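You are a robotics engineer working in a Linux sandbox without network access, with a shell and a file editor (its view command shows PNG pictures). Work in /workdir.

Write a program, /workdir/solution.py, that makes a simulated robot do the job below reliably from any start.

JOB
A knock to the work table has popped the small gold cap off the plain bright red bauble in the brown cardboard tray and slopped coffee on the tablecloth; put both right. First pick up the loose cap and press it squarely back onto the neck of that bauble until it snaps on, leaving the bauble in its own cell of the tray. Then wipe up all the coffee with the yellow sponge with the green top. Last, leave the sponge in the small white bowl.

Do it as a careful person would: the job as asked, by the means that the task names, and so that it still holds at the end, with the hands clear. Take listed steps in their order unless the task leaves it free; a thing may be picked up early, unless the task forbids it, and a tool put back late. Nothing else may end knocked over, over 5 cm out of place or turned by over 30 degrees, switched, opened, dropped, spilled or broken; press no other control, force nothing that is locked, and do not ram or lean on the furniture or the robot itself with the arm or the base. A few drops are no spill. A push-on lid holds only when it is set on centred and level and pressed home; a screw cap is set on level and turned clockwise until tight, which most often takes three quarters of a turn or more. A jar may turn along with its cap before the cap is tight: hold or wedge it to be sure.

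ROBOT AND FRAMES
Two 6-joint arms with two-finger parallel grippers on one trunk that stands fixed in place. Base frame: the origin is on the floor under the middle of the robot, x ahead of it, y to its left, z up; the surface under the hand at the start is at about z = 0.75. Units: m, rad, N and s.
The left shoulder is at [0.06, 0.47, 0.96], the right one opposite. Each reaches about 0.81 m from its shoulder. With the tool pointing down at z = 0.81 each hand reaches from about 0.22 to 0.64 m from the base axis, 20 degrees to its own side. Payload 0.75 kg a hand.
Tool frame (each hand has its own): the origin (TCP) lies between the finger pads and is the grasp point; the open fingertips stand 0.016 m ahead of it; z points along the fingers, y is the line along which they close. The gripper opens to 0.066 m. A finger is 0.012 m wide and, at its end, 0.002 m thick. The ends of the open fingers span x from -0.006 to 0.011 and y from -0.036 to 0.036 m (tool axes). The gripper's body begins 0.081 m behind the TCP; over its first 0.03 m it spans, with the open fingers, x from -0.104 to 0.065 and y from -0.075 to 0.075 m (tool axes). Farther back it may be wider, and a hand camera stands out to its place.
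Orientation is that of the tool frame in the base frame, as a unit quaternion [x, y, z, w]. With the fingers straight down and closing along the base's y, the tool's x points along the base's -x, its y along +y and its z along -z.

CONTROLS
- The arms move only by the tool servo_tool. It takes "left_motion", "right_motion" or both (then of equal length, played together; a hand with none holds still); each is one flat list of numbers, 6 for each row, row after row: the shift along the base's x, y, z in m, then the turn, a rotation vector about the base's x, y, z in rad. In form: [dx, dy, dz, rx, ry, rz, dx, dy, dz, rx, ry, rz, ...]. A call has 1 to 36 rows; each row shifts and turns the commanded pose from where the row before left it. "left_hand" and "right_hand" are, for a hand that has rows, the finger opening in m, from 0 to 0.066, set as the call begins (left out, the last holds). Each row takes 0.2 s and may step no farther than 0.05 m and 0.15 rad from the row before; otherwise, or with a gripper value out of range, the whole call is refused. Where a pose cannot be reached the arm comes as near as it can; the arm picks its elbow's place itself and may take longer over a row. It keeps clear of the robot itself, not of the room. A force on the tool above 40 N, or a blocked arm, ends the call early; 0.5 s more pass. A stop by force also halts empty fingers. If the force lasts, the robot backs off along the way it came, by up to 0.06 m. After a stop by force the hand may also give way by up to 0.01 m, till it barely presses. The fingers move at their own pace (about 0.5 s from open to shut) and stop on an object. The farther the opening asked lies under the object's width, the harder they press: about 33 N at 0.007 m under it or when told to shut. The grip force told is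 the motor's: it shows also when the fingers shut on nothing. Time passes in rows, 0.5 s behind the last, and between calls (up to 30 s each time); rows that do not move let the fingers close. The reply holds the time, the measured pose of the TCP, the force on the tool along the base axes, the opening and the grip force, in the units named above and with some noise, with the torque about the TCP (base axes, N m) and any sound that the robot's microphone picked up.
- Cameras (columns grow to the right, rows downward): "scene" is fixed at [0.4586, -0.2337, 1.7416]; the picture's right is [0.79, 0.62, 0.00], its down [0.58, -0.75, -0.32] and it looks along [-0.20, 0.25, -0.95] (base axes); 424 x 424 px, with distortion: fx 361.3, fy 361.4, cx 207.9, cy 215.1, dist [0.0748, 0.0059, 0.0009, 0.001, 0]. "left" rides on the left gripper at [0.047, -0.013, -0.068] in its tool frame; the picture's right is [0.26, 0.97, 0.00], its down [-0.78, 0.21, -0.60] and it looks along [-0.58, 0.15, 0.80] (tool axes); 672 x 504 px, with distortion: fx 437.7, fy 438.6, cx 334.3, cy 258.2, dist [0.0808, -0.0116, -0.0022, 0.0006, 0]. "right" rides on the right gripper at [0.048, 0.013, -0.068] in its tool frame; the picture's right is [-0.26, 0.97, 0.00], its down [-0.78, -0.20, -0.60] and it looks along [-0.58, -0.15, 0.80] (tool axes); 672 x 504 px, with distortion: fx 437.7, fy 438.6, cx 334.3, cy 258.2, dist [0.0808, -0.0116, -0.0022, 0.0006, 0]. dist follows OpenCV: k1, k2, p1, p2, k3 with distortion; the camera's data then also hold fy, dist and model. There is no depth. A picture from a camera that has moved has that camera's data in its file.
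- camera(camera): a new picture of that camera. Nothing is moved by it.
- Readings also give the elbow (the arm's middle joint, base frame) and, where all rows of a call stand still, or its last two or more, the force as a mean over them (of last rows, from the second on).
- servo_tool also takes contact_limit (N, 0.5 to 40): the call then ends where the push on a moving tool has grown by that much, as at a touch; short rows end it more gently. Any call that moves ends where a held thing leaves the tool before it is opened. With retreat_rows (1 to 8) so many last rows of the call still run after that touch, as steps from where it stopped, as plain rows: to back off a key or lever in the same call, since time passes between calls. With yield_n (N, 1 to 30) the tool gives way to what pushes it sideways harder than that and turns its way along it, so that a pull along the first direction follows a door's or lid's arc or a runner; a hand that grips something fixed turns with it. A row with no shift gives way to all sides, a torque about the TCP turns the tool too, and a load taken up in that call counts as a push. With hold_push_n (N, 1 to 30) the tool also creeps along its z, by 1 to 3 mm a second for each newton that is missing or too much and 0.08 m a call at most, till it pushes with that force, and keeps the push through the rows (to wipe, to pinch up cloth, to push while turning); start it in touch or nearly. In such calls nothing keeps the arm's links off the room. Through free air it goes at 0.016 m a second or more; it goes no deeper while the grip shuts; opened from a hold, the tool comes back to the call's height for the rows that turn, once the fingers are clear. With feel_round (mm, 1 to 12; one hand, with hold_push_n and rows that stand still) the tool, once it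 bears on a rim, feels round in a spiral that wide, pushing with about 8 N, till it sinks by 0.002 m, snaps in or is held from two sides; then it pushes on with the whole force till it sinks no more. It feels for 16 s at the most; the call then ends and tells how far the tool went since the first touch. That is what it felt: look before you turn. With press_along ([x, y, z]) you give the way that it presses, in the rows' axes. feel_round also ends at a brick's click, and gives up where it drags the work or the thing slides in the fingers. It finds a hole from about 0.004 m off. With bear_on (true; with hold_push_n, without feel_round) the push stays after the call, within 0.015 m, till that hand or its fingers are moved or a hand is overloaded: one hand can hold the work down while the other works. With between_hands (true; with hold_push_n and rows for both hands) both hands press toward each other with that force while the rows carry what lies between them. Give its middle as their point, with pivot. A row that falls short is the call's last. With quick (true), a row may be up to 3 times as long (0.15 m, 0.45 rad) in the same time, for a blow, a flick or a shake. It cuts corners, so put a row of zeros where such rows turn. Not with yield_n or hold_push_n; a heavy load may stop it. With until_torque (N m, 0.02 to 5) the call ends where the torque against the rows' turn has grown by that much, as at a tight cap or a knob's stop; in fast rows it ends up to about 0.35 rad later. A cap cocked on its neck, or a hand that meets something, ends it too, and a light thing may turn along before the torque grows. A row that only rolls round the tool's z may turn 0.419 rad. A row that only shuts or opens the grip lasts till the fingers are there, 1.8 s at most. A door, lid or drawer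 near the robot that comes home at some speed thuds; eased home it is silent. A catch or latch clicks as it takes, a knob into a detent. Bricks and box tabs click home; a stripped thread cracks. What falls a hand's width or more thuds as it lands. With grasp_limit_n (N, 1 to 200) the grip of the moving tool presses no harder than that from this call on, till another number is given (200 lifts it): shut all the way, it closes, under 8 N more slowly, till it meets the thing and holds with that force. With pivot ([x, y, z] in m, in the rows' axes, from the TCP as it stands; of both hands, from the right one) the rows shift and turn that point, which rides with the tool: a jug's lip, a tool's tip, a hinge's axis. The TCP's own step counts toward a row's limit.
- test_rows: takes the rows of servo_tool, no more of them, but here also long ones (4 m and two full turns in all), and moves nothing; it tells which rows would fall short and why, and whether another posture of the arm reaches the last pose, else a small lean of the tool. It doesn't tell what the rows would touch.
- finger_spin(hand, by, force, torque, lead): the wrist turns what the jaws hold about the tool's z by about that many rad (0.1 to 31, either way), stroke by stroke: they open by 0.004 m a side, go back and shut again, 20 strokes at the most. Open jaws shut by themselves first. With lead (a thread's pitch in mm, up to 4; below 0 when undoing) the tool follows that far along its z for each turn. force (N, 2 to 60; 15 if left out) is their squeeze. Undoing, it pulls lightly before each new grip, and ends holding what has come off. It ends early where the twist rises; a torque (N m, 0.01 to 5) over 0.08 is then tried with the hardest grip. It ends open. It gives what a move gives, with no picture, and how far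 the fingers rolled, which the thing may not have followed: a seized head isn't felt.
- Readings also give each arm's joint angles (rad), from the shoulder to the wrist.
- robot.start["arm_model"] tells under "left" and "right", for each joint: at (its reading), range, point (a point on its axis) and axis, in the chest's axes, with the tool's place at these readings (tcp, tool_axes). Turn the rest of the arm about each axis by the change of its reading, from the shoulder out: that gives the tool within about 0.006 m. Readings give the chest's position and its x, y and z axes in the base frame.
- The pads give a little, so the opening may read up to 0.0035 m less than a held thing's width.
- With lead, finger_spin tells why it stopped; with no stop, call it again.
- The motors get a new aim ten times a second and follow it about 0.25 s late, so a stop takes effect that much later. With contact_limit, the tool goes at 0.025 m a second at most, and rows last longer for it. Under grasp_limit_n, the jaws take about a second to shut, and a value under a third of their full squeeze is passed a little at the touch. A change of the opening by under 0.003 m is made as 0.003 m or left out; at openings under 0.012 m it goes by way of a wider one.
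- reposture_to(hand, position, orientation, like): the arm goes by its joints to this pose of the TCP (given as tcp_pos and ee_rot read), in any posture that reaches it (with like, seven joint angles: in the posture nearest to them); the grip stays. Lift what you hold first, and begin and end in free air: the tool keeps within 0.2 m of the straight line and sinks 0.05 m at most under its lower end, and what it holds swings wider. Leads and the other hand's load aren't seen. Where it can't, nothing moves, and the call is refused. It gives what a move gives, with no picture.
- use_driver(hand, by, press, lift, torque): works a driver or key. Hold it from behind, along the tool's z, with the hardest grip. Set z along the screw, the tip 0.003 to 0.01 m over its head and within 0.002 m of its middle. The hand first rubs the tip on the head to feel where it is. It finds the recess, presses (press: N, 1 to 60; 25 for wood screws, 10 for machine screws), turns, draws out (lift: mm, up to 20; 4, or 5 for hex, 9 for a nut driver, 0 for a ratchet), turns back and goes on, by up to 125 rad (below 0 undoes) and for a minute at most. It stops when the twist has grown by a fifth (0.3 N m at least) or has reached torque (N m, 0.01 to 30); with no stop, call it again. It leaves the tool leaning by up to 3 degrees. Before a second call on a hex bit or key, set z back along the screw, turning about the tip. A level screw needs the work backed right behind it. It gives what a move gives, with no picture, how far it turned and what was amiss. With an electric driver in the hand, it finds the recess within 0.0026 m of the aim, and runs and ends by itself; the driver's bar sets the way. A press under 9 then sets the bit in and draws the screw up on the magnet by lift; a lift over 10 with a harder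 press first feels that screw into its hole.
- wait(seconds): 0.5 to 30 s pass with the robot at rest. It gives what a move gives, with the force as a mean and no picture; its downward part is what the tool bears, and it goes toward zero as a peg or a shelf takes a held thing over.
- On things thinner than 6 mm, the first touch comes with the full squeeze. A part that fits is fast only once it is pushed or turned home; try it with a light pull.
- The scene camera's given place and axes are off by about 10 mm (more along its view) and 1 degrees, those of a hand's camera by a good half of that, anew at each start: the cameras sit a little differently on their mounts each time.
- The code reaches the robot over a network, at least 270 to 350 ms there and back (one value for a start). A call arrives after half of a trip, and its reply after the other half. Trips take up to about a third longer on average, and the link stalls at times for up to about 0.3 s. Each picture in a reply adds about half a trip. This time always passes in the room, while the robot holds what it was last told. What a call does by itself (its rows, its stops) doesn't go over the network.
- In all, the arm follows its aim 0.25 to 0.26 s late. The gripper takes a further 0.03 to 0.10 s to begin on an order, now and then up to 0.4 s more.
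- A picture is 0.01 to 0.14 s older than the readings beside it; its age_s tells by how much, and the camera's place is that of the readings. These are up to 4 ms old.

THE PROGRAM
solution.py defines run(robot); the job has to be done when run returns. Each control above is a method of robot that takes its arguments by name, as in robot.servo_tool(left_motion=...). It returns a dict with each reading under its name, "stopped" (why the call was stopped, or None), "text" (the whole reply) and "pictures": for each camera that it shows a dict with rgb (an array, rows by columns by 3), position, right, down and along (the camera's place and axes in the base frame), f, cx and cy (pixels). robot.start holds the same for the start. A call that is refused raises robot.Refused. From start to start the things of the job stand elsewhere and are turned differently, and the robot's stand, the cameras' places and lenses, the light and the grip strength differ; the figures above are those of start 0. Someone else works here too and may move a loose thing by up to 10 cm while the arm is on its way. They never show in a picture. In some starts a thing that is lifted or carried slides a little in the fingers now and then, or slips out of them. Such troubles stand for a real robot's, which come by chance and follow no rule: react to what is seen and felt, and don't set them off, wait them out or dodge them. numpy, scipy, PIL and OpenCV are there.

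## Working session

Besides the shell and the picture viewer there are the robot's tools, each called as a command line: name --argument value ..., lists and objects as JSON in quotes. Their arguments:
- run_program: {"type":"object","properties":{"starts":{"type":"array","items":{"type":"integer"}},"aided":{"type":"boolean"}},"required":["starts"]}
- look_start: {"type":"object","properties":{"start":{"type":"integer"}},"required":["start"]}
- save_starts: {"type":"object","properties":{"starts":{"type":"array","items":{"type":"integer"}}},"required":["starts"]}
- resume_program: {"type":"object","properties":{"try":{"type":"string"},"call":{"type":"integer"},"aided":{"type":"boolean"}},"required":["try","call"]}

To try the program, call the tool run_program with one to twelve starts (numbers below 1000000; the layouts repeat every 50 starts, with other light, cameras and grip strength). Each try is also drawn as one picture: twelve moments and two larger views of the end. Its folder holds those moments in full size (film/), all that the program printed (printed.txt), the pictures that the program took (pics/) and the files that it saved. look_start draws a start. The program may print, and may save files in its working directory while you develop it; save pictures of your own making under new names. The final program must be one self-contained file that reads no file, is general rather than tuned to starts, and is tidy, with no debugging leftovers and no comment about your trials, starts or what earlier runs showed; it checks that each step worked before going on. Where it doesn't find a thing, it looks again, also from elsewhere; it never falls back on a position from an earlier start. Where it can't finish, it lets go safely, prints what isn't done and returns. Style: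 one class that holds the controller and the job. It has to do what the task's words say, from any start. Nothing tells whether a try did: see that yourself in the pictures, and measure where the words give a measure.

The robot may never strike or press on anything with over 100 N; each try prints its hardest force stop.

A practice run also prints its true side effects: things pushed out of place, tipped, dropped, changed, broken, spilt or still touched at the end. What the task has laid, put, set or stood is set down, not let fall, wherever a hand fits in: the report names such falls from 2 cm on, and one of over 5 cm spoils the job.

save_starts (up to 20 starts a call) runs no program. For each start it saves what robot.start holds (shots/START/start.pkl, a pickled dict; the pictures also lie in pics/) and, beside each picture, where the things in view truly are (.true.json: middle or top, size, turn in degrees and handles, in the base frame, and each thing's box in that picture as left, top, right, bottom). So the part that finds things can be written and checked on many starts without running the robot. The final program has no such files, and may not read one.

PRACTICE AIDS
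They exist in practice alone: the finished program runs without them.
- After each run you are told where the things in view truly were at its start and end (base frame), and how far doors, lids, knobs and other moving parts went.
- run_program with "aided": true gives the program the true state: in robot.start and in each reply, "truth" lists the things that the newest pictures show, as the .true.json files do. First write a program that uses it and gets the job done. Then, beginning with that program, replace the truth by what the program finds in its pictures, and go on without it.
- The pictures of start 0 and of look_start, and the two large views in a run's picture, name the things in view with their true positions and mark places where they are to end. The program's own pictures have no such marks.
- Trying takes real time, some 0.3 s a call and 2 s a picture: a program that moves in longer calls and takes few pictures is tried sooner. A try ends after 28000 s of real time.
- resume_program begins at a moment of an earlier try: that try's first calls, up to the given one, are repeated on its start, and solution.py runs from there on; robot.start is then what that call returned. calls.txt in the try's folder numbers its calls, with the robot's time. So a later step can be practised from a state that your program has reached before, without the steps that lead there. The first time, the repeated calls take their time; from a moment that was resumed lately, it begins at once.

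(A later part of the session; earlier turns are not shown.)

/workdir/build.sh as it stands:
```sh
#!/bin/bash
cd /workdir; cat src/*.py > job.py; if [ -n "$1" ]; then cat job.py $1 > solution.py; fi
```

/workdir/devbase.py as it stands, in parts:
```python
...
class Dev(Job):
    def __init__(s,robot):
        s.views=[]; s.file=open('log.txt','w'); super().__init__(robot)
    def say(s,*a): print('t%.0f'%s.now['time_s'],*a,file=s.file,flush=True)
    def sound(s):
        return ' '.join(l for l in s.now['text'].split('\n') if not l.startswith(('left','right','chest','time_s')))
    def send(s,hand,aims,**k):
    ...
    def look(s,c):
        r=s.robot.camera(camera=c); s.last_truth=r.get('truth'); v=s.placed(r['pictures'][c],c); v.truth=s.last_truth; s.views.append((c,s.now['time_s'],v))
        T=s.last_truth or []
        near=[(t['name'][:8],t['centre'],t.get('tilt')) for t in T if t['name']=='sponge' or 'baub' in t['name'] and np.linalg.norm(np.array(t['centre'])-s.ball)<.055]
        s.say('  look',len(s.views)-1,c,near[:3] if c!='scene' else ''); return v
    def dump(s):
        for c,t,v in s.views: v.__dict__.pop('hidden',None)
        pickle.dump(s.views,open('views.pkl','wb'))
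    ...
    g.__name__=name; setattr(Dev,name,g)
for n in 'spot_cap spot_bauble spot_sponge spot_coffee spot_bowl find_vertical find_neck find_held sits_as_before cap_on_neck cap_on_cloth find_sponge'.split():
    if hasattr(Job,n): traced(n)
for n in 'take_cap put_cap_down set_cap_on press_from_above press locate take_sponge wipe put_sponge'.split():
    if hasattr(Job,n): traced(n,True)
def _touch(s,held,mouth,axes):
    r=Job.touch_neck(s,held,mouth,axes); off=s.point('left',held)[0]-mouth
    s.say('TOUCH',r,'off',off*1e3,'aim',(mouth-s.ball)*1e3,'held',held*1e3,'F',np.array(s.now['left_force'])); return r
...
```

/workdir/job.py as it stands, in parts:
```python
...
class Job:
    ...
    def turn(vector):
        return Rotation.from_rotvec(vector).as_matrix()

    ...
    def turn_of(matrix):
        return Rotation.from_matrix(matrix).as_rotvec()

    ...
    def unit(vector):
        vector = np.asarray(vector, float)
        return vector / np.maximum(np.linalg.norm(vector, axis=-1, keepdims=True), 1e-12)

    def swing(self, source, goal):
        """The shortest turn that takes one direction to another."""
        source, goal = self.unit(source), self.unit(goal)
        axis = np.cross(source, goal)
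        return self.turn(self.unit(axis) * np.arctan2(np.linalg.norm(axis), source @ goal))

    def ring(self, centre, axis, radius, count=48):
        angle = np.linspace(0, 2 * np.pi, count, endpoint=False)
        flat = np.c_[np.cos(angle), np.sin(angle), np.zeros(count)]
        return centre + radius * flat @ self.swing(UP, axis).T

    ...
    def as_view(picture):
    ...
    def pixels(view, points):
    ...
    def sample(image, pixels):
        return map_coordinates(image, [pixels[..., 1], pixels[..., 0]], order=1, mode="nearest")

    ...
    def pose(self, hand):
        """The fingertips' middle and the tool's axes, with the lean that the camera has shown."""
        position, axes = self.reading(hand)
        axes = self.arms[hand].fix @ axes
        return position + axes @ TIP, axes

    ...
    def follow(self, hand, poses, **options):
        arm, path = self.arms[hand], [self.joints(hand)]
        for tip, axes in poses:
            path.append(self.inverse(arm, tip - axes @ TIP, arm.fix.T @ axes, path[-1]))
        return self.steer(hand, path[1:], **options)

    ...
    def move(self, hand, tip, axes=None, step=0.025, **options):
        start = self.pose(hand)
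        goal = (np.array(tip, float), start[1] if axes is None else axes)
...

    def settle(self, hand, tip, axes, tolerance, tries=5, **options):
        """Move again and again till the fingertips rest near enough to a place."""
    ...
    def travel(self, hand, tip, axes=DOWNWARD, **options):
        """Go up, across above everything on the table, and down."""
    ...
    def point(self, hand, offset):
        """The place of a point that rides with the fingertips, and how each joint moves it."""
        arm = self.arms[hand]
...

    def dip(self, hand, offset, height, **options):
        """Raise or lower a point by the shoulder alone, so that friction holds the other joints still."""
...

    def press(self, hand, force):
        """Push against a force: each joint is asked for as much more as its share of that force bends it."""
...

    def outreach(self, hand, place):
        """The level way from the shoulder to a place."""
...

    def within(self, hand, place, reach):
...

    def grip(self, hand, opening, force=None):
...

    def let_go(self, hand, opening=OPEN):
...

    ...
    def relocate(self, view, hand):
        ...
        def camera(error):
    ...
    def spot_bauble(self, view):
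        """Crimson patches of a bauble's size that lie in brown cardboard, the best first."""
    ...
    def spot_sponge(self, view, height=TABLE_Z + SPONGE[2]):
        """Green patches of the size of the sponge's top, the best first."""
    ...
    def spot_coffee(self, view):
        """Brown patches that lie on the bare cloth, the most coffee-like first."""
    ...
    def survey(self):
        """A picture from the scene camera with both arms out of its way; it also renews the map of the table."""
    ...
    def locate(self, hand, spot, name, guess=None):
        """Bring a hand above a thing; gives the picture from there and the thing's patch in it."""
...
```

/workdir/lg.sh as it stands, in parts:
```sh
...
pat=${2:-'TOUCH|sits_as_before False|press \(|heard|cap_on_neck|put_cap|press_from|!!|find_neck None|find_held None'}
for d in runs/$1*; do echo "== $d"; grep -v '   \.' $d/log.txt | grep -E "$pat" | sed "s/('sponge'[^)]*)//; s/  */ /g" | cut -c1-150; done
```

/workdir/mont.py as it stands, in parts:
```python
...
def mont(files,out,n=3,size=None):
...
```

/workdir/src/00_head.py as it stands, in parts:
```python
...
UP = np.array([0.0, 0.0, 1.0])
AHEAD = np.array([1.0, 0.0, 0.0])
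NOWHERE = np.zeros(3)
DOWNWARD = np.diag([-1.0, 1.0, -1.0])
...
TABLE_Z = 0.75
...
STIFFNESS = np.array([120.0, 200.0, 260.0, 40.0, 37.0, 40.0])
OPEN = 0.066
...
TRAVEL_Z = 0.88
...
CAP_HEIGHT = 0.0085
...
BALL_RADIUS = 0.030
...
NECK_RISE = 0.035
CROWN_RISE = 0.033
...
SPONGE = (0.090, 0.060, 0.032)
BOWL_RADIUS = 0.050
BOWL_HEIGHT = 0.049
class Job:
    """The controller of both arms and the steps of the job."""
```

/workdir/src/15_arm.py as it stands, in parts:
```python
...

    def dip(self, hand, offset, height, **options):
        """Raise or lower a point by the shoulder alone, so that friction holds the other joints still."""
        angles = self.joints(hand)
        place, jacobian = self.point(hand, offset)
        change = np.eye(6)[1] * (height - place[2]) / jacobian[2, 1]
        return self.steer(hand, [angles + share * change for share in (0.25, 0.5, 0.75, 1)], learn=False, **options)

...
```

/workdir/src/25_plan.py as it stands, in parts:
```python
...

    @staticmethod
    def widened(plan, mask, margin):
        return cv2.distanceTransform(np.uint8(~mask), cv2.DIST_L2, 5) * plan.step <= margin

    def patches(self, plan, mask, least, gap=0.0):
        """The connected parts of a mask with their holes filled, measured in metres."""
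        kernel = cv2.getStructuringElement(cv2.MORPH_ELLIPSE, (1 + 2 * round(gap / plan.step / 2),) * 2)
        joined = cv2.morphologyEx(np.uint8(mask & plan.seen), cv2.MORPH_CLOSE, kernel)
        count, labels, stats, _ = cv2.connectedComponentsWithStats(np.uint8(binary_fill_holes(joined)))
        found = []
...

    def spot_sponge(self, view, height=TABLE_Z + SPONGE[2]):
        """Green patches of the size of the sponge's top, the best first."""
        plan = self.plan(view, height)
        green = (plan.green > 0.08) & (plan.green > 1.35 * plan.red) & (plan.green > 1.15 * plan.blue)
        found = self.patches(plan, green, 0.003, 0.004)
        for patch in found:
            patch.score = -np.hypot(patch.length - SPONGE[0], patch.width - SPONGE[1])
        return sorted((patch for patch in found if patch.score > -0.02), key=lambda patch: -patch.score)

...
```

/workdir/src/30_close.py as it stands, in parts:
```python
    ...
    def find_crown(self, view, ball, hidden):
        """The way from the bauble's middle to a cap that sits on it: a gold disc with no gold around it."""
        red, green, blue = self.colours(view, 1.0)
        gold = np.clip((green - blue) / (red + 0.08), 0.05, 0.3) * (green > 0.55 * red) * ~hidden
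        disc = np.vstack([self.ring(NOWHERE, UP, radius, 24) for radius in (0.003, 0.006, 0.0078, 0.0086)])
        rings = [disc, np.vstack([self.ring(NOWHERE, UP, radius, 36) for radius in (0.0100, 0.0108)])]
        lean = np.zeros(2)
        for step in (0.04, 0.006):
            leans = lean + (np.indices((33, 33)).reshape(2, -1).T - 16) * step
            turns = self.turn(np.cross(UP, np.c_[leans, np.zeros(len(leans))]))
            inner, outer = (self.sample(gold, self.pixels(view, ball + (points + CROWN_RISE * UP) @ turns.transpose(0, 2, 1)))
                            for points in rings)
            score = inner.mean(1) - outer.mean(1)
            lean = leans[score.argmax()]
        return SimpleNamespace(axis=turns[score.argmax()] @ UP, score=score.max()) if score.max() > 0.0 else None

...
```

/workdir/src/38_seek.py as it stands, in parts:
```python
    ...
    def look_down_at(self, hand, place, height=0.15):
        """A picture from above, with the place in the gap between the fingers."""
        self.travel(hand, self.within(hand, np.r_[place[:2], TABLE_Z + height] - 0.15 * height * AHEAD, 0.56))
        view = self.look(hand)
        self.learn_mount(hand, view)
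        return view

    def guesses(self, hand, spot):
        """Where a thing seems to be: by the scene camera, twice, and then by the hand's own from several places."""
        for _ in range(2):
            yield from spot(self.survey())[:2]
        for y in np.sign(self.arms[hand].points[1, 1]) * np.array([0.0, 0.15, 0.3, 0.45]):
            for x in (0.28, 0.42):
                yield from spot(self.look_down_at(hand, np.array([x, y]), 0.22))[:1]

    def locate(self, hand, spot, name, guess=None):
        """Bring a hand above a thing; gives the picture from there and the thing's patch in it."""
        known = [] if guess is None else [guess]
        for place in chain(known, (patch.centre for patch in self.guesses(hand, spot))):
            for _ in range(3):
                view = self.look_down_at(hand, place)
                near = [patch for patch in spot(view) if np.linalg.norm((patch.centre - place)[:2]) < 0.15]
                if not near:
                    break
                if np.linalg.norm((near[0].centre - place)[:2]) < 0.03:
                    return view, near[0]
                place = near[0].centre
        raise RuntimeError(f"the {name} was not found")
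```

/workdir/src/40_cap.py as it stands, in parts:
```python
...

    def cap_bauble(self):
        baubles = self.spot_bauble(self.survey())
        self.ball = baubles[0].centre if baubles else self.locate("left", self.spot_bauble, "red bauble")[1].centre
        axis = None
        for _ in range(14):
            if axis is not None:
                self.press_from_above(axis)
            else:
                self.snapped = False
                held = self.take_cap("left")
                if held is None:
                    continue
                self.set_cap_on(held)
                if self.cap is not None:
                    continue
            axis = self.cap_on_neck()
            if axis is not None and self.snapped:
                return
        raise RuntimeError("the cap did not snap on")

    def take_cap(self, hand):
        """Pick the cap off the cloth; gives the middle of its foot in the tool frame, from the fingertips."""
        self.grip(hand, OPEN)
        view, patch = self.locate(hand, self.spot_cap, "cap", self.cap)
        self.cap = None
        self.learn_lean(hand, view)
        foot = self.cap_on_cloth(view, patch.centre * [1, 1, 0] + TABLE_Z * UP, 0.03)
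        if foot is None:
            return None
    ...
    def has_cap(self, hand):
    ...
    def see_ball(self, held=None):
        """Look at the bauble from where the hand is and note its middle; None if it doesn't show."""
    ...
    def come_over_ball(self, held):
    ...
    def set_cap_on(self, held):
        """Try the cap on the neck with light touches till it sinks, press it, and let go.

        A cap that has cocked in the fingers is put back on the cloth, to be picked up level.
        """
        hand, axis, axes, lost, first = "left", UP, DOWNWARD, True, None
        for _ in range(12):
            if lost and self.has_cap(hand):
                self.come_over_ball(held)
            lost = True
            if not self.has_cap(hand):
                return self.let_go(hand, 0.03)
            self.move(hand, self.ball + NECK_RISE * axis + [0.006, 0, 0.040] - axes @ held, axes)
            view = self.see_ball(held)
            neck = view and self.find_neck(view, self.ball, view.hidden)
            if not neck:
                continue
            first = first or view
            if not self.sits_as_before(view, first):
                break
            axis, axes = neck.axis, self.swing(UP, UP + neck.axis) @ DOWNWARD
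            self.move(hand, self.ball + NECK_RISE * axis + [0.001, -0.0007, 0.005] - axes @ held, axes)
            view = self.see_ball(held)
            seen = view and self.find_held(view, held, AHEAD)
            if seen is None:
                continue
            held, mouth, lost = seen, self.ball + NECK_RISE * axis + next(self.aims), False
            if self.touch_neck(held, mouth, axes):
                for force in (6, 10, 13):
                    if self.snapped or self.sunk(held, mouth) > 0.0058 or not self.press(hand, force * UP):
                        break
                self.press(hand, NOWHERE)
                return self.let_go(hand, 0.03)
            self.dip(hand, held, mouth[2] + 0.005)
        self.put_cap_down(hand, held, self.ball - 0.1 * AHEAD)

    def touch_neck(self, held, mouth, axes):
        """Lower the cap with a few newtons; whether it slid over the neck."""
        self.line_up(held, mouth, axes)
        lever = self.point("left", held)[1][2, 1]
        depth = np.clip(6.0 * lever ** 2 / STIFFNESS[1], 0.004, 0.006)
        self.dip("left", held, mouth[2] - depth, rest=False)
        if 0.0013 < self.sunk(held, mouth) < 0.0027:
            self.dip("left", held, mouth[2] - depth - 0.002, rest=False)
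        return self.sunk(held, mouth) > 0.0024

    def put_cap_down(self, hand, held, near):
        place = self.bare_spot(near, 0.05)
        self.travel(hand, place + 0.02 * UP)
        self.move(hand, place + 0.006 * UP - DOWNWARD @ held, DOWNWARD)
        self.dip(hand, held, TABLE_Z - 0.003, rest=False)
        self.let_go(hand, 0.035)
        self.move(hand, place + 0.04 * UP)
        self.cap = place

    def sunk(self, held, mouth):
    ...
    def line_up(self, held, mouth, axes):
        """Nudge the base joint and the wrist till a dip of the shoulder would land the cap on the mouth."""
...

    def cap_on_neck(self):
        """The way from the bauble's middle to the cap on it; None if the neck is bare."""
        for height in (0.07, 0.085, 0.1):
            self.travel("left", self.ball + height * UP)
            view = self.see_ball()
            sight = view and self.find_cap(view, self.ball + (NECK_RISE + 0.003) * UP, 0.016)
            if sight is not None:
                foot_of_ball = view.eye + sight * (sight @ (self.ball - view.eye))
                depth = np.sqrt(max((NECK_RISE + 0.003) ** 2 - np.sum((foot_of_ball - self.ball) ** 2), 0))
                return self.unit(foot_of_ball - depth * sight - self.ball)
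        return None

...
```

```bash
cd /workdir && python3 - <<'E'
p='src/30_close.py'; s=open(p).read()
s=s.replace('''            inner, outer = (self.sample(gold, self.pixels(view, ball + (points + CROWN_RISE * UP) @ turns.transpose(0, 2, 1)))
                            for points in rings)
''','''            inner, outer = (self.sample(gold, self.pixels(view, ball + (points + CROWN_RISE * UP) @ turns.mT))
                            for points in rings)
'''.replace('.mT','.swapaxes(1, 2)'))
s=s.replace("return SimpleNamespace(axis=turns[score.argmax()] @ UP, score=score.max()) if score.max() > 0.0 else None","return SimpleNamespace(axis=turns[score.argmax()] @ UP) if score.max() > 0.12 else None")
open(p,'w').write(s)
p='src/40_cap.py'; s=open(p).read()
a=s.index('    def cap_bauble'); b=s.index('    def take_cap')
s=s[:a]+'''    def cap_bauble(self):
        baubles = self.spot_bauble(self.survey())
        self.ball = baubles[0].centre if baubles else self.locate("left", self.spot_bauble, "red bauble")[1].centre
        axis = None
        for _ in range(16):
            if axis is None:
                self.snapped = False
                held = self.take_cap("left")
                if held is None or not self.set_cap_on(held):
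                    continue
            elif axis[2] < np.cos(0.3):
                self.set_upright(axis)
            else:
                self.press_from_above(axis)
            axis = self.cap_on_neck()
            if axis is not None and self.snapped and axis[2] >= np.cos(0.3):
                return
        raise RuntimeError("the cap did not snap on")

'''+s[b:]
s=s.replace('''        """Try the cap on the neck with light touches till it sinks, press it, and let go.

        A cap that has cocked in the fingers is put back on the cloth, to be picked up level.
        """
        hand, axis, axes, lost, first = "left", UP, DOWNWARD, True, None
''','''        """Try the cap on the neck with light touches till it sinks, press it, and let go.

        A cap that has cocked in the fingers is put back on the cloth, to be picked up level; that gives False.
        """
        hand, axis, axes, lost, first, deep = "left", UP, DOWNWARD, True, None, 0.0025
''')
s=s.replace('''                return self.let_go(hand, 0.03)
            self.move(hand, self.ball + NECK''','''                self.let_go(hand, 0.03)
                return True
            self.move(hand, self.ball + NECK''')
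s=s.replace('''            if self.touch_neck(held, mouth, axes):
                for force in (6, 10, 13):
                    if self.snapped or self.sunk(held, mouth) > 0.0058 or not self.press(hand, force * UP):
                        break
                self.press(hand, NOWHERE)
                return self.let_go(hand, 0.03)
''','''            depth = self.touch_neck(held, mouth, axes, deep)
            if depth > deep:
                for force in (6, 10, 13):
                    if self.snapped or self.sunk(held, mouth) > deep + 0.003 or not self.press(hand, force * UP):
                        break
                self.press(hand, NOWHERE)
                self.let_go(hand, 0.03)
                return True
            deep = min(deep, max(depth + 0.0023, 0.001))
''')
s=s.replace('''        self.put_cap_down(hand, held, self.ball - 0.1 * AHEAD)
''','''        self.put_cap_down(hand, held, self.ball - 0.1 * AHEAD)
        return False
''')
a=s.index('    def touch_neck'); b=s.index('    def put_cap_down')
s=s[:a]+'''    def touch_neck(self, held, mouth, axes, deep):
        """Lower the cap with a few newtons, and once more where it is nearly deep; gives how far it sank."""
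        self.line_up(held, mouth, axes)
        lever = self.point("left", held)[1][2, 1]
        reach = np.clip(6.0 * lever ** 2 / STIFFNESS[1], 0.004, 0.006)
        self.dip("left", held, mouth[2] - reach, rest=False)
        if -0.0012 < self.sunk(held, mouth) - deep < 0.0002:
            self.dip("left", held, mouth[2] - reach - 0.002, rest=False)
        return self.sunk(held, mouth)

'''+s[b:]
a=s.index('    def cap_on_neck')
s=s[:a]+'''    def along(self, axis):
        """The tool's axes for fingers that point down a leaning axis, as far as there is room."""
        lean = self.turn_of(self.swing(UP, axis))
        return self.turn(self.unit(lean) * min(np.linalg.norm(lean), 0.38)) @ DOWNWARD

    def cap_on_neck(self):
        """The way from the bauble's middle to the cap on it; None if the neck is bare."""
        axis, axes = None, DOWNWARD
        for height in (0.07, 0.075, 0.09):
            self.travel("left", self.ball - height * axes[:, 2], axes)
            view = self.see_ball()
            crown = view and self.find_crown(view, self.ball, view.hidden)
            if crown:
                axis, before, axes = crown.axis, axes, self.along(crown.axis)
                if axes[:, 2] @ before[:, 2] > np.cos(0.12):
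                    break
        return axis

    def press_from_above(self, axis):
        """Straddle the cap's loop, so that the fingertips bear on its shoulders, and push it home."""
        hand, axes = "left", self.along(axis)
        top = self.ball + (NECK_RISE - 0.0035 + CAP_HEIGHT) * axis
        self.move(hand, top + 0.015 * axis, axes, left_hand=0.024)
        self.line_up(NOWHERE, top + 0.0005 * AHEAD, axes)
        for gap in (0.001, 0.0025):
            for _ in range(3):
                if abs(self.sunk(NOWHERE, top) + gap) > 0.0007:
                    self.dip(hand, NOWHERE, top[2] + gap)
            if self.grip(hand, 0.009) < 0.012:
                self.dip(hand, NOWHERE, top[2] - 0.002, rest=False)
                through_foot = self.unit(top - self.ball + BALL_RADIUS * UP)
                for force in (8, 13, 17, 21, 25):
                    strayed = np.linalg.norm(self.pose(hand)[0] - top) > 0.005
                    if self.snapped or strayed or not self.press(hand, force * through_foot):
                        break
                self.press(hand, NOWHERE)
                self.dip(hand, NOWHERE, self.pose(hand)[0][2] + 0.002)
                break
            self.grip(hand, 0.024)
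        self.grip(hand, 0.024)

    def set_upright(self, axis):
        """Take a leaning bauble by its cap and turn it about its middle."""
        hand, axes = "left", self.along(axis)
        hold = self.ball + NECK_RISE * axis
        self.move(hand, hold - 0.02 * axes[:, 2], axes, left_hand=0.026)
        self.settle(hand, hold, axes, 0.0015)
        self.grip(hand, 0, 15)
        if self.has_cap(hand):
            tip, axes = self.pose(hand)
            turns = self.turn(np.outer(np.linspace(0.1, 1, 10), self.turn_of(self.swing(axis, UP))))
            self.follow(hand, [(self.ball + turn @ (tip - self.ball) - 0.001 * UP, turn @ axes) for turn in turns])
        self.grip(hand, 0.026)

'''
open(p,'w').write(s)
s=open('devbase.py').read()
a=s.index('def _touch')
s=s[:a]+'''def _touch(s,held,mouth,axes,deep):
    r=Job.touch_neck(s,held,mouth,axes,deep); off=s.point('left',held)[0]-mouth
    s.say('TOUCH',r>deep,'off',off*1e3,'aim',(mouth-s.ball)*1e3,'held',held*1e3,'F',np.array(s.now['left_force'])); return r
Dev.touch_neck=_touch
'''
s=s.replace("'take_cap put_cap_down","'take_cap set_upright put_cap_down")
open('devbase.py','w').write(s)
E
cat > devres.py <<'E'
def run(robot):
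    J=Dev(robot)
    try:
        t=[x for x in robot.start['truth'] if x['name']=='plain bauble'][0]; J.ball=np.array(t['centre'])-[0,0,.002]
        J.grip('left',.04); J.come_over_ball(None); J.come_over_ball(None)
        for i in range(5):
            axis=J.cap_on_neck()
            if axis is None or J.snapped: break
            if axis[2]<np.cos(.2): J.set_upright(axis)
            else: J.press_from_above(axis)
    finally: J.dump()
E
cat devbase.py devres.py > dev.py; ./build.sh dev.py; python3 -c "import solution"; grep -n "" runs/021_start1/calls.txt | sed -n '72,80p' | cut -c1-120
```

```text
72:72 145.1 s servo_tool
73:73 145.4 s camera
74:74 148.8 s servo_tool
75:75 149.1 s camera
76:76 153.2 s servo_tool
77:77 153.5 s camera
78:78 156.8 s servo_tool
79:79 157.2 s camera
80:80 161.2 s servo_tool
```

```bash
cd /workdir && sed -n '40,62p' runs/021_start1/calls.txt | tr '\n' ';'
```

```text
40 83.7 s servo_tool;41 85.7 s servo_tool;42 87.4 s servo_tool;43 88.6 s servo_tool;44 90.3 s servo_tool;45 92.5 s servo_tool;46 92.9 s camera;47 95.5 s servo_tool;48 97.5 s servo_tool;49 99.6 s servo_tool;50 103.4 s servo_tool;51 104.7 s servo_tool;52 106.0 s servo_tool;53 107.2 s servo_tool;54 108.5 s servo_tool;55 110.1 s servo_tool;56 112.4 s servo_tool;57 112.7 s camera;58 115.3 s servo_tool;59 115.7 s camera;60 118.1 s servo_tool;61 118.5 s camera;62 120.5 s servo_tool;
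```

```bash
cd /workdir && python3 - <<'E'
s=open('devbase.py').read()
s=s.replace("s.views=[]; s.file=open('log.txt','w'); super().__init__(robot)","""s.views=[]; s.file=open('log.txt','w')
        for h in ('left','right'):
            if h not in robot.start.setdefault('pictures',{}): robot.start['pictures'][h]=robot.camera(camera=h)['pictures'][h]
        super().__init__(robot)""")
open('devbase.py','w').write(s)
E
cat devbase.py devres.py > dev.py; ./build.sh dev.py
```

```text
(no output)
```

resume_program --try "runs/021_start1" --call 57 --aided true

```text
start 1: the program ran to its end; ended at 251 s after 70 calls; force stops 0; side effects: sponge was laid on the spill, not wiped over it; picture: runs/023_start1/film.png
truly, at the start (base frame, m): plain bauble middle [0.324, 0.278, 0.786], turned -90.0 degrees; sponge middle [0.263, -0.196, 0.766]; weighing bowl middle [0.414, -0.275, 0.774], turned -97.0 degrees; bauble cap middle [0.324, 0.134, 0.823], turned -90.0 degrees; bauble cap middle [0.324, 0.062, 0.823], turned -90.0 degrees; bauble cap middle [0.396, 0.134, 0.823], turned -90.0 degrees; bauble cap middle [0.324, 0.206, 0.823], turned -90.0 degrees; bauble cap middle [0.396, 0.206, 0.823], turned -90.0 degrees; plain bauble middle [0.324, 0.134, 0.786], turned -90.0 degrees; plain bauble middle [0.324, 0.062, 0.786], turned -90.0 degrees; plain bauble middle [0.396, 0.134, 0.786], turned -90.0 degrees; plain bauble middle [0.324, 0.206, 0.786], turned -90.0 degrees; plain bauble middle [0.396, 0.206, 0.786], turned -90.0 degrees; bauble cap middle [0.396, 0.278, 0.823], turned -90.0 degrees; bauble tray middle [0.36, 0.17, 0.764], turned -90.0 degrees; turntable switch middle [0.478, 0.107, 0.767], slid to 0.0 (shut 0.0,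 open 0.014)
truly, at the end (base frame, m): plain bauble middle [0.328, 0.275, 0.786], turned -108.0 degrees; sponge middle [0.263, -0.196, 0.766]; weighing bowl middle [0.414, -0.275, 0.774], turned -97.0 degrees; bauble cap middle [0.325, 0.276, 0.824], turned 137.0 degrees; bauble cap middle [0.396, 0.278, 0.823], turned -90.0 degrees; bauble cap middle [0.324, 0.206, 0.823], turned -90.0 degrees; plain bauble middle [0.396, 0.278, 0.786], turned -90.0 degrees; plain bauble middle [0.324, 0.206, 0.786], turned -90.0 degrees; bauble cap middle [0.396, 0.206, 0.823], turned -90.0 degrees; plain bauble middle [0.396, 0.206, 0.786], turned -90.0 degrees; bauble tray middle [0.36, 0.17, 0.764], turned -90.0 degrees; bauble cap middle [0.324, 0.134, 0.823], turned -90.0 degrees; plain bauble middle [0.324, 0.134, 0.786], turned -90.0 degrees; bauble cap middle [0.396, 0.134, 0.823], turned -90.0 degrees; plain bauble middle [0.396, 0.134, 0.786], turned -90.0 degrees; clear acrylic blank middle [0.495, 0.235, 0.751], turned -90.0 degrees
truly, parts that move: turntable switch slides from 0 (shut) to 14 (open) mm: 0 at the start, 0 to 0 on the way, 0 at the end; kitchen scale tare button slides from 0 (shut) to 2 (open) mm: -0 at the start, -0 to -0 on the way, -0 at the end; engraver switch slides from 0 (shut) to 14 (open) mm: 0 at the start, 0 to 0 on the way, 0 at the end; heat press lid turns from 0 (shut) to 65 (open) degrees: 65 at the start, 65 to 65 on the way, 65 at the end
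```

```bash
cd /workdir && grep -v "press True" runs/023_start1/log.txt | sed "s/('sponge'[^)]*)//; s/  */ /g" | cut -c1-140 | grep -v "locate\|spot_\|find_vert" | tail -75
```

```text
t121 look 1 left [('plain ba', [0.318, 0.273, 0.786], 42), , ('bauble c', [0.294, 0.262, 0.814], 42)]
t125 . l [298.8 271.4 899.4] F [ 3.5 -3.8 -1.1] w 40.0 g 0 
t125 look 2 left [('plain ba', [0.318, 0.273, 0.786], 42), , ('bauble c', [0.294, 0.262, 0.814], 42)]
t128 . l [322.6 270.2 874.5] F [ 9.3 -6. 2.1] w 40.0 g 0 
t128 look 3 left [('plain ba', [0.318, 0.273, 0.786], 42), , ('bauble c', [0.294, 0.262, 0.814], 42)]
t131 . l [317.6 272.8 850. ] F [-6. 4.9 -3.2] w 40.0 g 0 
t131 look 4 left [('plain ba', [0.318, 0.273, 0.786], 42), , ('bauble c', [0.294, 0.262, 0.814], 42)]
t136 . l [294.1 263.2 848.9] F [-6.5 7.1 -4.7] w 40.0 g 0 
t136 look 5 left [('plain ba', [0.318, 0.273, 0.786], 42), , ('bauble c', [0.294, 0.262, 0.814], 42)]
t136 cap_on_neck [-613.7 -240. 752.2]
t136 > set_upright ([-613.7 -240. 752.2])
t139 . l [291.5 256.4 825.4] F [-1.2 1.5 -2.7] w 25.1 g 0 
t141 . l [297.1 260.6 806. ] F [ 0.4 0. -1.6] w 25.1 g 0 
t144 . l [297.8 259.3 806.3] F [ 2.1 -1.4 0. ] w 15.0 g 12 
t148 . l [320.5 264.3 814.7] F [-2.3 0.3 0.4] w 15.0 g 13 
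t150 . l [320.7 264.4 814.8] F [-1.7 2.2 0.3] w 26.0 g 0 
t152 . l [318.3 267.2 848. ] F [-3.6 1.8 -4.4] w 26.0 g 0 
t152 look 6 left [('plain ba', [0.327, 0.273, 0.786], 15), , ('bauble c', [0.317, 0.271, 0.823], 15)]
t156 . l [311.4 267.5 852.2] F [ 3.9 -5.6 0.6] w 26.0 g 0 
t156 look 7 left [('plain ba', [0.327, 0.273, 0.786], 15), , ('bauble c', [0.317, 0.271, 0.823], 15)]
t156 cap_on_neck [-276.3 -45.4 960. ]
t156 > set_upright ([-276.3 -45.4 960. ])
t159 . l [312. 268.1 832.8] F [-1.5 1.7 -1.4] w 26.0 g 0 
t161 . l [318.6 267.4 813.9] F [ 1.7 -1.7 -1. ] w 26.0 g 0 
t164 . l [318.4 267.8 814.2] F [-0.6 3.5 -0.1] w 15.0 g 14 
t167 . l [327.8 267.4 815.4] F [ 3. -2.6 0.3] w 15.0 g 13 
t169 . l [327.6 267.2 815.5] F [-4.8 2. -3.4] w 26.0 g 0 
t171 . l [327.9 268. 849.1] F [ 3.9 -3.2 -1.3] w 26.0 g 0 
t171 look 8 left [('plain ba', [0.329, 0.272, 0.786], 5), , ('bauble c', [0.326, 0.271, 0.824], 5)]
t171 cap_on_neck [-97.8 -33.9 994.6]
t171 > press_from_above ([-97.8 -33.9 994.6])
t174 . l [325.6 267.1 834.4] F [ 5.3 -5.7 -0.8] w 23.0 g 0 
t176 . l [327. 270.5 821.8] F [-1.6 3.3 -4.6] w 23.0 g 0 
t178 . l [327.6 267. 822.2] F [-1.7 0.5 -3.4] w 23.0 g 0 
t180 . l [327.8 268. 822.2] F [-0.2 0. -5.2] w 23.0 g 0 
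t183 . l [326.8 268.3 820.1] F [-1.4 -0.1 -2.2] w 23.0 g 0 
t185 . l [326.8 268.2 820.1] F [-2.2 2.3 -3.3] w 23.0 g 0 
t188 . l [326.7 268.6 820.1] F [-2.4 1.7 -3. ] w 23.0 g 0 
t189 . l [327. 268. 820.2] F [ 1.5 -1.1 -0.3] w 15.0 g 14 
t191 . l [327. 267.8 820.4] F [-1.3 2. -3.8] w 23.9 g 0 
t193 . l [326.5 267.5 820.4] F [-0.9 -1. -0.4] w 14.5 g 16 
t195 . l [326.5 267.4 820.5] F [-0.3 0.1 -3.9] w 24.6 g 0 
t196 . l [326.7 267.4 820.6] F [-0.6 0.4 -2.7] w 24.6 g 0 
t199 . l [330.7 268.7 849.4] F [ 1.1 -1.5 -3.4] w 24.6 g 0 
t199 look 9 left [('plain ba', [0.329, 0.273, 0.786], 5), , ('bauble c', [0.325, 0.273, 0.824], 5)]
t199 cap_on_neck [-97.8 -12. 995.1]
t199 > press_from_above ([-97.8 -12. 995.1])
t202 . l [324.9 270. 833.7] F [-3.3 1. -1.9] w 24.6 g 0 
t204 . l [327.1 270.2 821.5] F [-4.3 2.2 -2.8] w 24.6 g 0 
t206 . l [327.8 269.9 821.6] F [ 3.1 -2.9 -0.1] w 24.6 g 0 
t208 . l [327.1 270.4 819.8] F [ 3.4 -2.8 -0.5] w 24.6 g 0 
t210 . l [326.8 270.2 819.8] F [-0.8 -1.3 -0.5] w 15.0 g 13 
t212 . l [327.2 270.6 819.9] F [-0.6 -0.6 -0.8] w 23.9 g 0 
t214 . l [328.1 270.5 821.9] F [-1.1 -1.3 -1.3] w 23.9 g 0 
t217 . l [327.3 271.9 820.6] F [-1.7 1.8 -4.1] w 23.9 g 0 
t218 . l [327.2 270.9 820.4] F [-1.4 -0.9 0.1] w 14.7 g 13 
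t220 . l [327.8 270.5 820.5] F [ 5.8 -5.1 -1.2] w 24.6 g 0 
t221 . l [327.7 270.6 820.4] F [ 5.7 -4.5 -0.8] w 24.6 g 0 
t224 . l [329.3 271.9 848. ] F [-5.8 2.6 -3.3] w 24.6 g 0 
t224 look 10 left [('plain ba', [0.328, 0.274, 0.786], 6), , ('bauble c', [0.325, 0.276, 0.824], 6)]
t224 cap_on_neck [-97.8 39.9 994.4]
t224 > press_from_above ([-97.8 39.9 994.4])
t227 . l [325.9 273.9 833.8] F [ 4.2 -4.1 -0.8] w 24.6 g 0 
t229 . l [326.6 274.6 822. ] F [ 2.6 -1.3 -2.7] w 24.6 g 0 
t231 . l [327.2 272.8 822.3] F [ 4. -3.6 -2.2] w 24.6 g 0 
t233 . l [327.3 273.1 822.2] F [ 3.2 -2.8 -1.8] w 24.6 g 0 
t235 . l [327.2 272.9 820.4] F [ 2.9 -2.1 -0.9] w 24.6 g 0 
t238 . l [326.6 273.5 819.3] F [ 0.5 -2.5 -2.9] w 24.6 g 0 
t240 . l [326.6 273.8 819.4] F [-1.1 1.5 0.1] w 15.0 g 16 
t241 . l [327.1 273.5 819.5] F [ 4.5 -3.9 -0.9] w 23.9 g 0 
t243 . l [328. 272. 822.] F [ 2.8 -3. -1.6] w 23.9 g 0 
t246 . l [327.3 272.1 820.6] F [ 1.1 -2.2 -2.4] w 23.9 g 0 
t248 . l [327.5 271.9 820.9] F [-0.8 -0.1 0.3] w 15.0 g 12 
t249 . l [327.9 272.5 821. ] F [ 6.2 -3.1 -0.7] w 23.9 g 0 
t251 . l [328. 272.4 821. ] F [ 5.5 -3.1 -1.7] w 23.9 g 0 
```

```bash
cd /workdir && python3 - <<'E'
p='src/15_arm.py'; s=open(p).read()
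s=s.replace("def dip(self, hand, offset, height, **options):","def dip(self, hand, offset, height, learn=False, **options):").replace("(0.25, 0.5, 0.75, 1)], learn=False, **options)","(0.25, 0.5, 0.75, 1)], learn=learn, **options)")
open(p,'w').write(s)
p='src/40_cap.py'; s=open(p).read()
a=s.index('    def press_from_above'); b=s.index('    def set_upright')
s=s[:a]+'''    def press_from_above(self, axis):
        """Straddle the cap's loop, so that the fingertips bear on its shoulders, and push it home."""
        hand, axes = "left", self.along(axis)
        top = self.ball + (NECK_RISE - 0.0035 + CAP_HEIGHT) * axis
        for _ in range(4):
            self.move(hand, top + 0.015 * axis, axes, left_hand=0.024)
            self.line_up(NOWHERE, top + 0.0005 * AHEAD, axes)
            for _ in range(3):
                if self.sunk(NOWHERE, top) < -0.002:
                    self.dip(hand, NOWHERE, top[2] + 0.0012, learn=True)
            if self.grip(hand, 0.009) < 0.012:
                self.dip(hand, NOWHERE, top[2] - 0.002, rest=False)
                through_foot = self.unit(top - self.ball + BALL_RADIUS * UP)
                for force in (8, 13, 17, 21, 25):
                    strayed = np.linalg.norm(self.pose(hand)[0] - top) > 0.005
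                    if self.snapped or strayed or not self.press(hand, force * through_foot):
                        break
                self.press(hand, NOWHERE)
                self.dip(hand, NOWHERE, self.pose(hand)[0][2] + 0.002)
                self.grip(hand, 0.024)
                return
            top += max(0.0007 - self.sunk(NOWHERE, top), 0) * axis
            self.grip(hand, 0.024)

'''+s[b:]
open(p,'w').write(s)
E
cat devbase.py devres.py > dev.py; ./build.sh dev.py
cat > t17.py <<'E'
import pickle,numpy as np,cv2
from mont import mont
ims=[]
for s in (0,2,7,19):
    out=pickle.load(open(f'runs/006_start{s}/out.pkl','rb'))
    for i in (11,12,13): ims.append(np.asarray(out[i][2]['rgb'])[...,::-1].copy())
    print(s,[ (np.round(out[i][3]['right_tcp_pos'],3)).tolist() for i in (11,12,13)],[(t['name'],t['centre'],t.get('size'),t.get('turn')) for t in out[0][4] if t['name'] in('sponge','weighing bowl')])
mont(ims,'tmp/a.png',3,(448,336))
E
python3 t17.py
```

```text
0 [[0.309, -0.239, 0.94], [0.445, -0.224, 0.942], [0.417, -0.044, 0.918]] [('sponge', [0.34, -0.234, 0.766], None, None), ('weighing bowl', [0.496, -0.226, 0.774], [0.1, 0.098, 0.049], None)]
2 [[0.309, -0.31, 0.94], [0.461, -0.298, 0.942], [0.414, -0.144, 0.919]] [('sponge', [0.343, -0.307, 0.766], None, None), ('weighing bowl', [0.51, -0.3, 0.774], [0.1, 0.098, 0.049], None)]
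7 [[0.259, -0.246, 0.94], [0.389, -0.296, 0.943], [0.368, -0.092, 0.918]] [('sponge', [0.289, -0.24, 0.766], None, None), ('weighing bowl', [0.442, -0.296, 0.774], [0.1, 0.098, 0.049], None)]
19 [[0.221, -0.246, 0.938], [0.343, -0.292, 0.943], [0.317, -0.096, 0.919]] [('sponge', [0.253, -0.242, 0.766], None, None), ('weighing bowl', [0.394, -0.295, 0.774], [0.1, 0.098, 0.049], None)]
```

View /workdir/tmp/a.png

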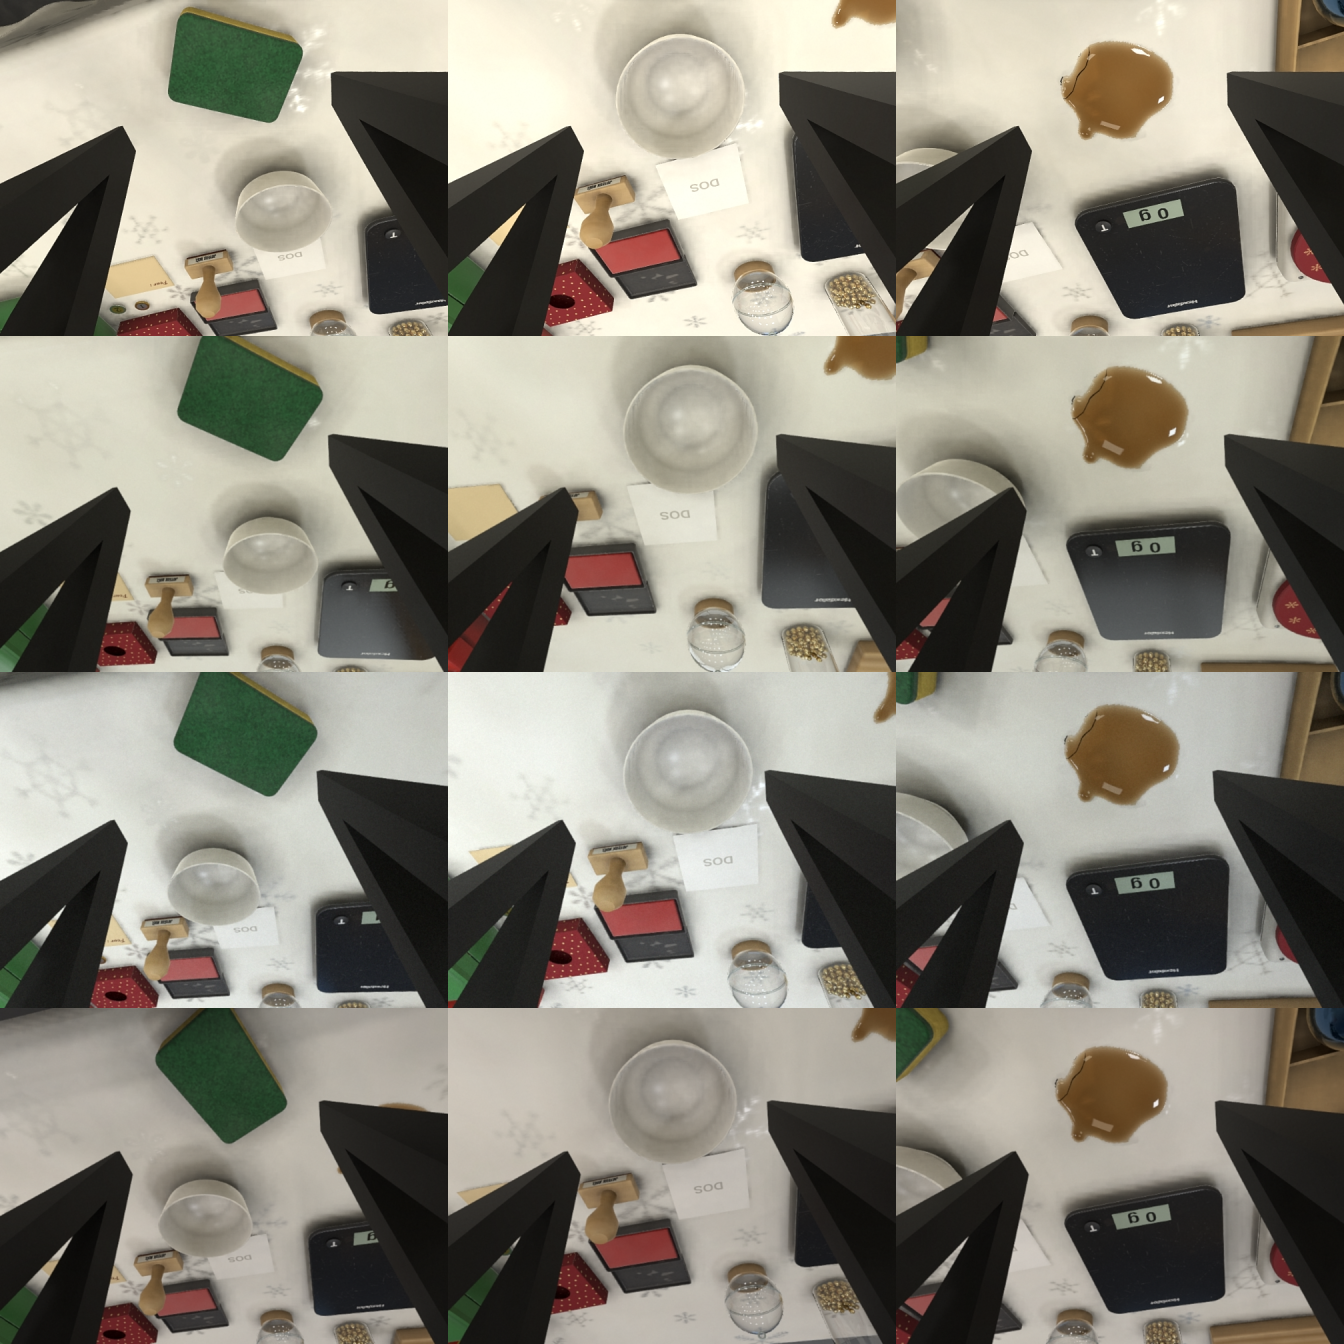

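```bash
cd /workdir && cat t11.py | head -20; cat > t18.py <<'E'
import pickle,numpy as np,json
from job import *
np.set_printoptions(linewidth=200,suppress=True,precision=2)
J=Job.__new__(Job); R=[]
d=pickle.load(open('shots/0/start.pkl','rb')); print(np.array(d['arm_model']['right']['range']))
Y=[]
for s in range(50):
    d=pickle.load(open(f'shots/{s}/start.pkl','rb')); v=J.as_view(d['pictures']['scene'])
    T=json.load(open(f'shots/{s}/pics/000_scene.true.json')); T=T if isinstance(T,list) else T.get('things',T)
    c=J.spot_coffee(v); sp=J.spot_sponge(v); tr=[t for t in T if t['name']=='sponge']
    if sp: Y.append(np.degrees(np.arctan2(sp[0].way[1],sp[0].way[0]))%180)
    if c and c[0].score>.57 and c[0].area>.003:
        off=np.array(tr[0].get('middle',tr[0].get('centre')))[:2]-sp[0].centre[:2] if sp and tr else np.zeros(2)
        p=c[0].centre[:2]+off; R.append([*p,np.linalg.norm(p-[.06,-.47]),c[0].length,c[0].width])
R=np.array(R); print(len(R)); print(np.sort(R[:,2])); print(R.min(0),R.max(0)); print(np.sort(np.round(Y)))
E
python3 t18.py
```

```text
import pickle,json,numpy as np,cv2,sys,time
from job import *
J=Job.__new__(Job); J.arms={}; np.set_printoptions(linewidth=200,suppress=True,precision=0)
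def scenes():
    for s in (0,1,2,4,7,11,12,19):
        D=pickle.load(open(f'runs/006_start{s}/out.pkl','rb')); yield f'p{s}',J.as_view(D[0][2]),D[0][4]
    for s in range(50):
        st=pickle.load(open(f'shots/{s}/start.pkl','rb')); T=json.load(open(f'shots/{s}/pics/000_scene.true.json'))
        yield f's{s}',J.as_view(st['pictures']['scene']),T
if __name__=='__main__':
    for n,v,T in scenes():
        T=T if isinstance(T,list) else T.get('things',T)
        red=np.array(T[0]['centre']); sp=[np.array(t['centre']) for t in T if t['name']=='sponge'][0]
        out=n; bw=[np.array(t['centre']) for t in T if 'bowl' in t['name']]+[red]
        for name,f,ref in (('cap',J.spot_cap,red+[-.084,-.258,0]),('bowl',J.spot_bowl,bw[0])):
            R=f(v); out+=f' |{name} '+' '.join(('ok' if np.linalg.norm((r.centre-ref)[:2])<.045 else 'X%s'%((r.centre-red)[:2]*100))+'%.2f'%r.score for r in R[:2])
        print(out,end=' ;; ')
[[-3.05  3.05]
 [-1.82  1.22]
 [ 0.    0.  ]
 [ 0.03  3.11]
 [-3.05  3.05]
 [-1.83  2.2 ]
 [-3.05  3.05]]
49
[0.47 0.47 0.48 0.48 0.48 0.48 0.48 0.48 0.48 0.48 0.5  0.5  0.51 0.51 0.51 0.51 0.51 0.51 0.51 0.51 0.51 0.51 0.51 0.52 0.52 0.52 0.52 0.52 0.52 0.52 0.53 0.54 0.54 0.54 0.54 0.54 0.54 0.54 0.55
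 0.55 0.55 0.55 0.55 0.58 0.58 0.58 0.58 0.58 0.59]
[ 0.36 -0.16  0.47  0.08  0.06] [ 0.46 -0.04  0.59  0.09  0.08]
[  3.   8.  10.  23.  31.  36.  43.  45.  46.  49.  49.  50.  51.  56.  56.  58.  58.  59.  60.  60.  65.  70.  79.  87.  90.  90.  90.  95.  98.  99.  99. 107. 112. 115. 121. 131. 139. 139. 171.
 171. 171. 172. 176. 177.]
```

```bash
cd /workdir && cat > src/34_sponge_fit.py <<'E'
    def find_sponge(self, view, guess):
        """The middle and the long way of the sponge's top, fitted to as much of its outline as shows."""
        plan = self.plan(view, guess.centre[2], 0.001, guess.centre[:2], (0.08, 0.08))
        green = self.green(plan)
        rim = green & self.widened(plan, plan.seen & ~green, 0.0012) & ~self.widened(plan, ~plan.seen, 0.003)
        points = plan.points[rim]

        def misfit(place):
            local = np.abs((points - [*place[:2], 0]) @ self.turn(place[2] * UP))[:, :2]
            beyond = local - place[3] * np.array(SPONGE[:2]) / 2 + 0.008
            gap = np.linalg.norm(np.maximum(beyond, 0), axis=1) + np.minimum(beyond.max(1), 0) - 0.008
            return np.r_[gap, 0.1 * (place[3] - 1)] / 0.001

        if len(points) < 60:
            return None
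        start = [*guess.centre[:2], np.arctan2(guess.way[1], guess.way[0]), 1.0]
        fit = least_squares(misfit, start, loss="soft_l1", x_scale=[0.001, 0.001, 0.03, 0.03])
        if np.mean(np.abs(fit.fun) < 2) < 0.6:
            return None
        return SimpleNamespace(centre=np.r_[fit.x[:2], guess.centre[2]], way=self.turn(fit.x[2] * UP)[:, 0],
                               score=fit.x[3])

E
python3 - <<'E'
p='src/25_plan.py'; s=open(p).read()
s=s.replace('''    def spot_sponge(self, view, height=TABLE_Z + SPONGE[2]):
        """Green patches of the size of the sponge's top, the best first."""
        plan = self.plan(view, height)
        green = (plan.green > 0.08) & (plan.green > 1.35 * plan.red) & (plan.green > 1.15 * plan.blue)
        found = self.patches(plan, green, 0.003, 0.004)
''','''    @staticmethod
    def green(plan):
        return plan.seen & (plan.green > 0.08) & (plan.green > 1.35 * plan.red) & (plan.green > 1.15 * plan.blue)

    def spot_sponge(self, view):
        """Green patches of the size of the sponge's top, the best first."""
        plan = self.plan(view, TABLE_Z + SPONGE[2])
        found = self.patches(plan, self.green(plan), 0.003, 0.004)
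''')
open(p,'w').write(s)
p='src/38_seek.py'; s=open(p).read()
s=s.replace('''        self.travel(hand, self.within(hand, np.r_[place[:2], TABLE_Z + height] - 0.15 * height * AHEAD, 0.56))
''','''        outward = self.unit(self.outreach(hand, place)) if hand == "right" else AHEAD
        tip = np.r_[place[:2], TABLE_Z + height] - (0.01 + 0.1 * height) * outward
        self.travel(hand, self.within(hand, tip, 0.56), self.facing(outward))
''')
s=s.replace('''    def guesses(''','''    def facing(self, way):
        """The tool's axes with the fingers down and the camera looking along a level way."""
        return self.turn(np.arctan2(way[1], way[0]) * UP) @ DOWNWARD

    def guesses(''')
s=s.replace('''    def locate(self, hand, spot, name, guess=None):''','''    def locate(self, hand, spot, name, guess=None, height=0.15):''').replace("view = self.look_down_at(hand, place)\n","view = self.look_down_at(hand, place, height)\n")
s=s.rstrip()+'''

    def pinpoint(self, hand, spot, name, guess=None):
        """Find a thing from two heights; what it seems to shift between them is the tool's hidden lean."""
        for _ in range(3):
            looks = [self.locate(hand, spot, name, guess, 0.22)]
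            guess = looks[0][1].centre
            looks.append(self.locate(hand, spot, name, guess, guess[2] - TABLE_Z + 0.095))
            guess = looks[1][1].centre

            def places(lean):
                turn = self.turn([*lean, 0])
                eyes = [view.tcp + turn @ (view.eye - view.tcp) for view, _ in looks]
                rays = [turn @ (patch.centre - view.eye) for view, patch in looks]
                return [eye + ray * (guess[2] - eye[2]) / ray[2] for eye, ray in zip(eyes, rays)]

            lean = least_squares(lambda lean: np.subtract(*places(lean))[:2], np.zeros(2), x_scale=0.01).x
            fix = self.turn([*lean, 0]) @ self.arms[hand].fix
            if fix[2, 2] > np.cos(0.13):
                self.arms[hand].fix = fix
                self.relocate(looks[1][0], hand)
                guess = places(lean)[1]
                break
        patch = looks[1][1]
        patch.points, patch.centre = patch.points + guess - patch.centre, guess
        return patch

'''
open(p,'w').write(s)
E
cat > src/50_sponge.py <<'E'
    # ----------------------------------------------- the coffee and the sponge

    def take_sponge(self, hand, guess=None):
        """Grip the sponge across its width, low down, so that its underside stays flat."""
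        for _ in range(5):
            self.let_go(hand)
            sponge = self.pinpoint(hand, self.spot_sponge, "sponge", guess)
            guess = sponge.centre
            for rise in (0.04, 0.012):
                axes = self.facing(sponge.way * np.sign(sponge.way @ self.outreach(hand, sponge.centre)))
                self.settle(hand, sponge.centre + rise * UP, axes, 0.003, 3)
                sponge = self.find_sponge(self.look(hand), sponge)
                if sponge is None:
                    break
            else:
                axes = self.facing(sponge.way * np.sign(sponge.way @ -axes[:, 0]))
                self.settle(hand, sponge.centre + 0.006 * UP, axes, 0.0015)
                self.move(hand, np.r_[sponge.centre[:2], TABLE_Z + SPONGE_HOLD], axes, 0.008)
                self.grip(hand, SQUEEZE, 200)
                self.arms[hand].laden = True
                self.move(hand, np.r_[sponge.centre[:2], TRAVEL_Z], axes)
                if self.has_sponge(hand):
                    return
        raise RuntimeError("the sponge could not be picked up")

    def has_sponge(self, hand):
        """Whether the green top fills the gap between the fingers."""
        view = self.look(hand)
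        tip, axes = self.pose(hand)
        top = tip + (SPONGE[2] - SPONGE_HOLD) * -axes[:, 2]
        red, green, blue = (self.sample(channel, self.pixels(view, self.ring(top, axes[:, 2], 0.012)))
                            for channel in np.moveaxis(gaussian_filter(view.rgb * 1.0, (2, 2, 0)), 2, 0))
        return np.mean((green > 1.25 * red) & (green > 1.1 * blue)) > 0.6

E
sed -i 's/^BOWL_RADIUS/SPONGE_HOLD = 0.012\nSQUEEZE = 0.040\nBOWL_RADIUS/' src/00_head.py
cat > devsp.py <<'E'
def run(robot):
    J=Dev(robot); h='right'
    try:
        J.grip(h,.035); J.grip(h,OPEN)
        c=J.pinpoint(h,J.spot_coffee,'coffee'); J.say('fix',J.turn_of(J.arms[h].fix)*1e3,c.centre*1e3)
        b=J.pinpoint(h,J.spot_bowl,'bowl'); J.say('fix',J.turn_of(J.arms[h].fix)*1e3,b.centre*1e3)
        J.take_sponge(h); J.say('fix',J.turn_of(J.arms[h].fix)*1e3)
        J.survey()
        out=J.unit(J.outreach(h,c.centre)); axes=J.facing(out); side=axes[:,1]
        for k,z in enumerate((.010,.007,.004)):
            p=c.centre*[1,1,0]+[0,0,TABLE_Z+z]
            J.travel(h,p+.035*side+.02*UP,axes); J.move(h,p+.035*side,axes,.008); J.look(h)
            J.move(h,p-.02*side,axes,.008); J.look(h)
            J.move(h,p-.02*side+.05*UP); J.look(h)
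            J.survey()
    finally: J.dump()
E
sed -i "s/cap_on_cloth find_sponge/cap_on_cloth has_sponge find_sponge/" devbase.py
cat devbase.py devsp.py > dev.py; ./build.sh dev.py; python3 -c "import solution"
```

```text
(no output)
```

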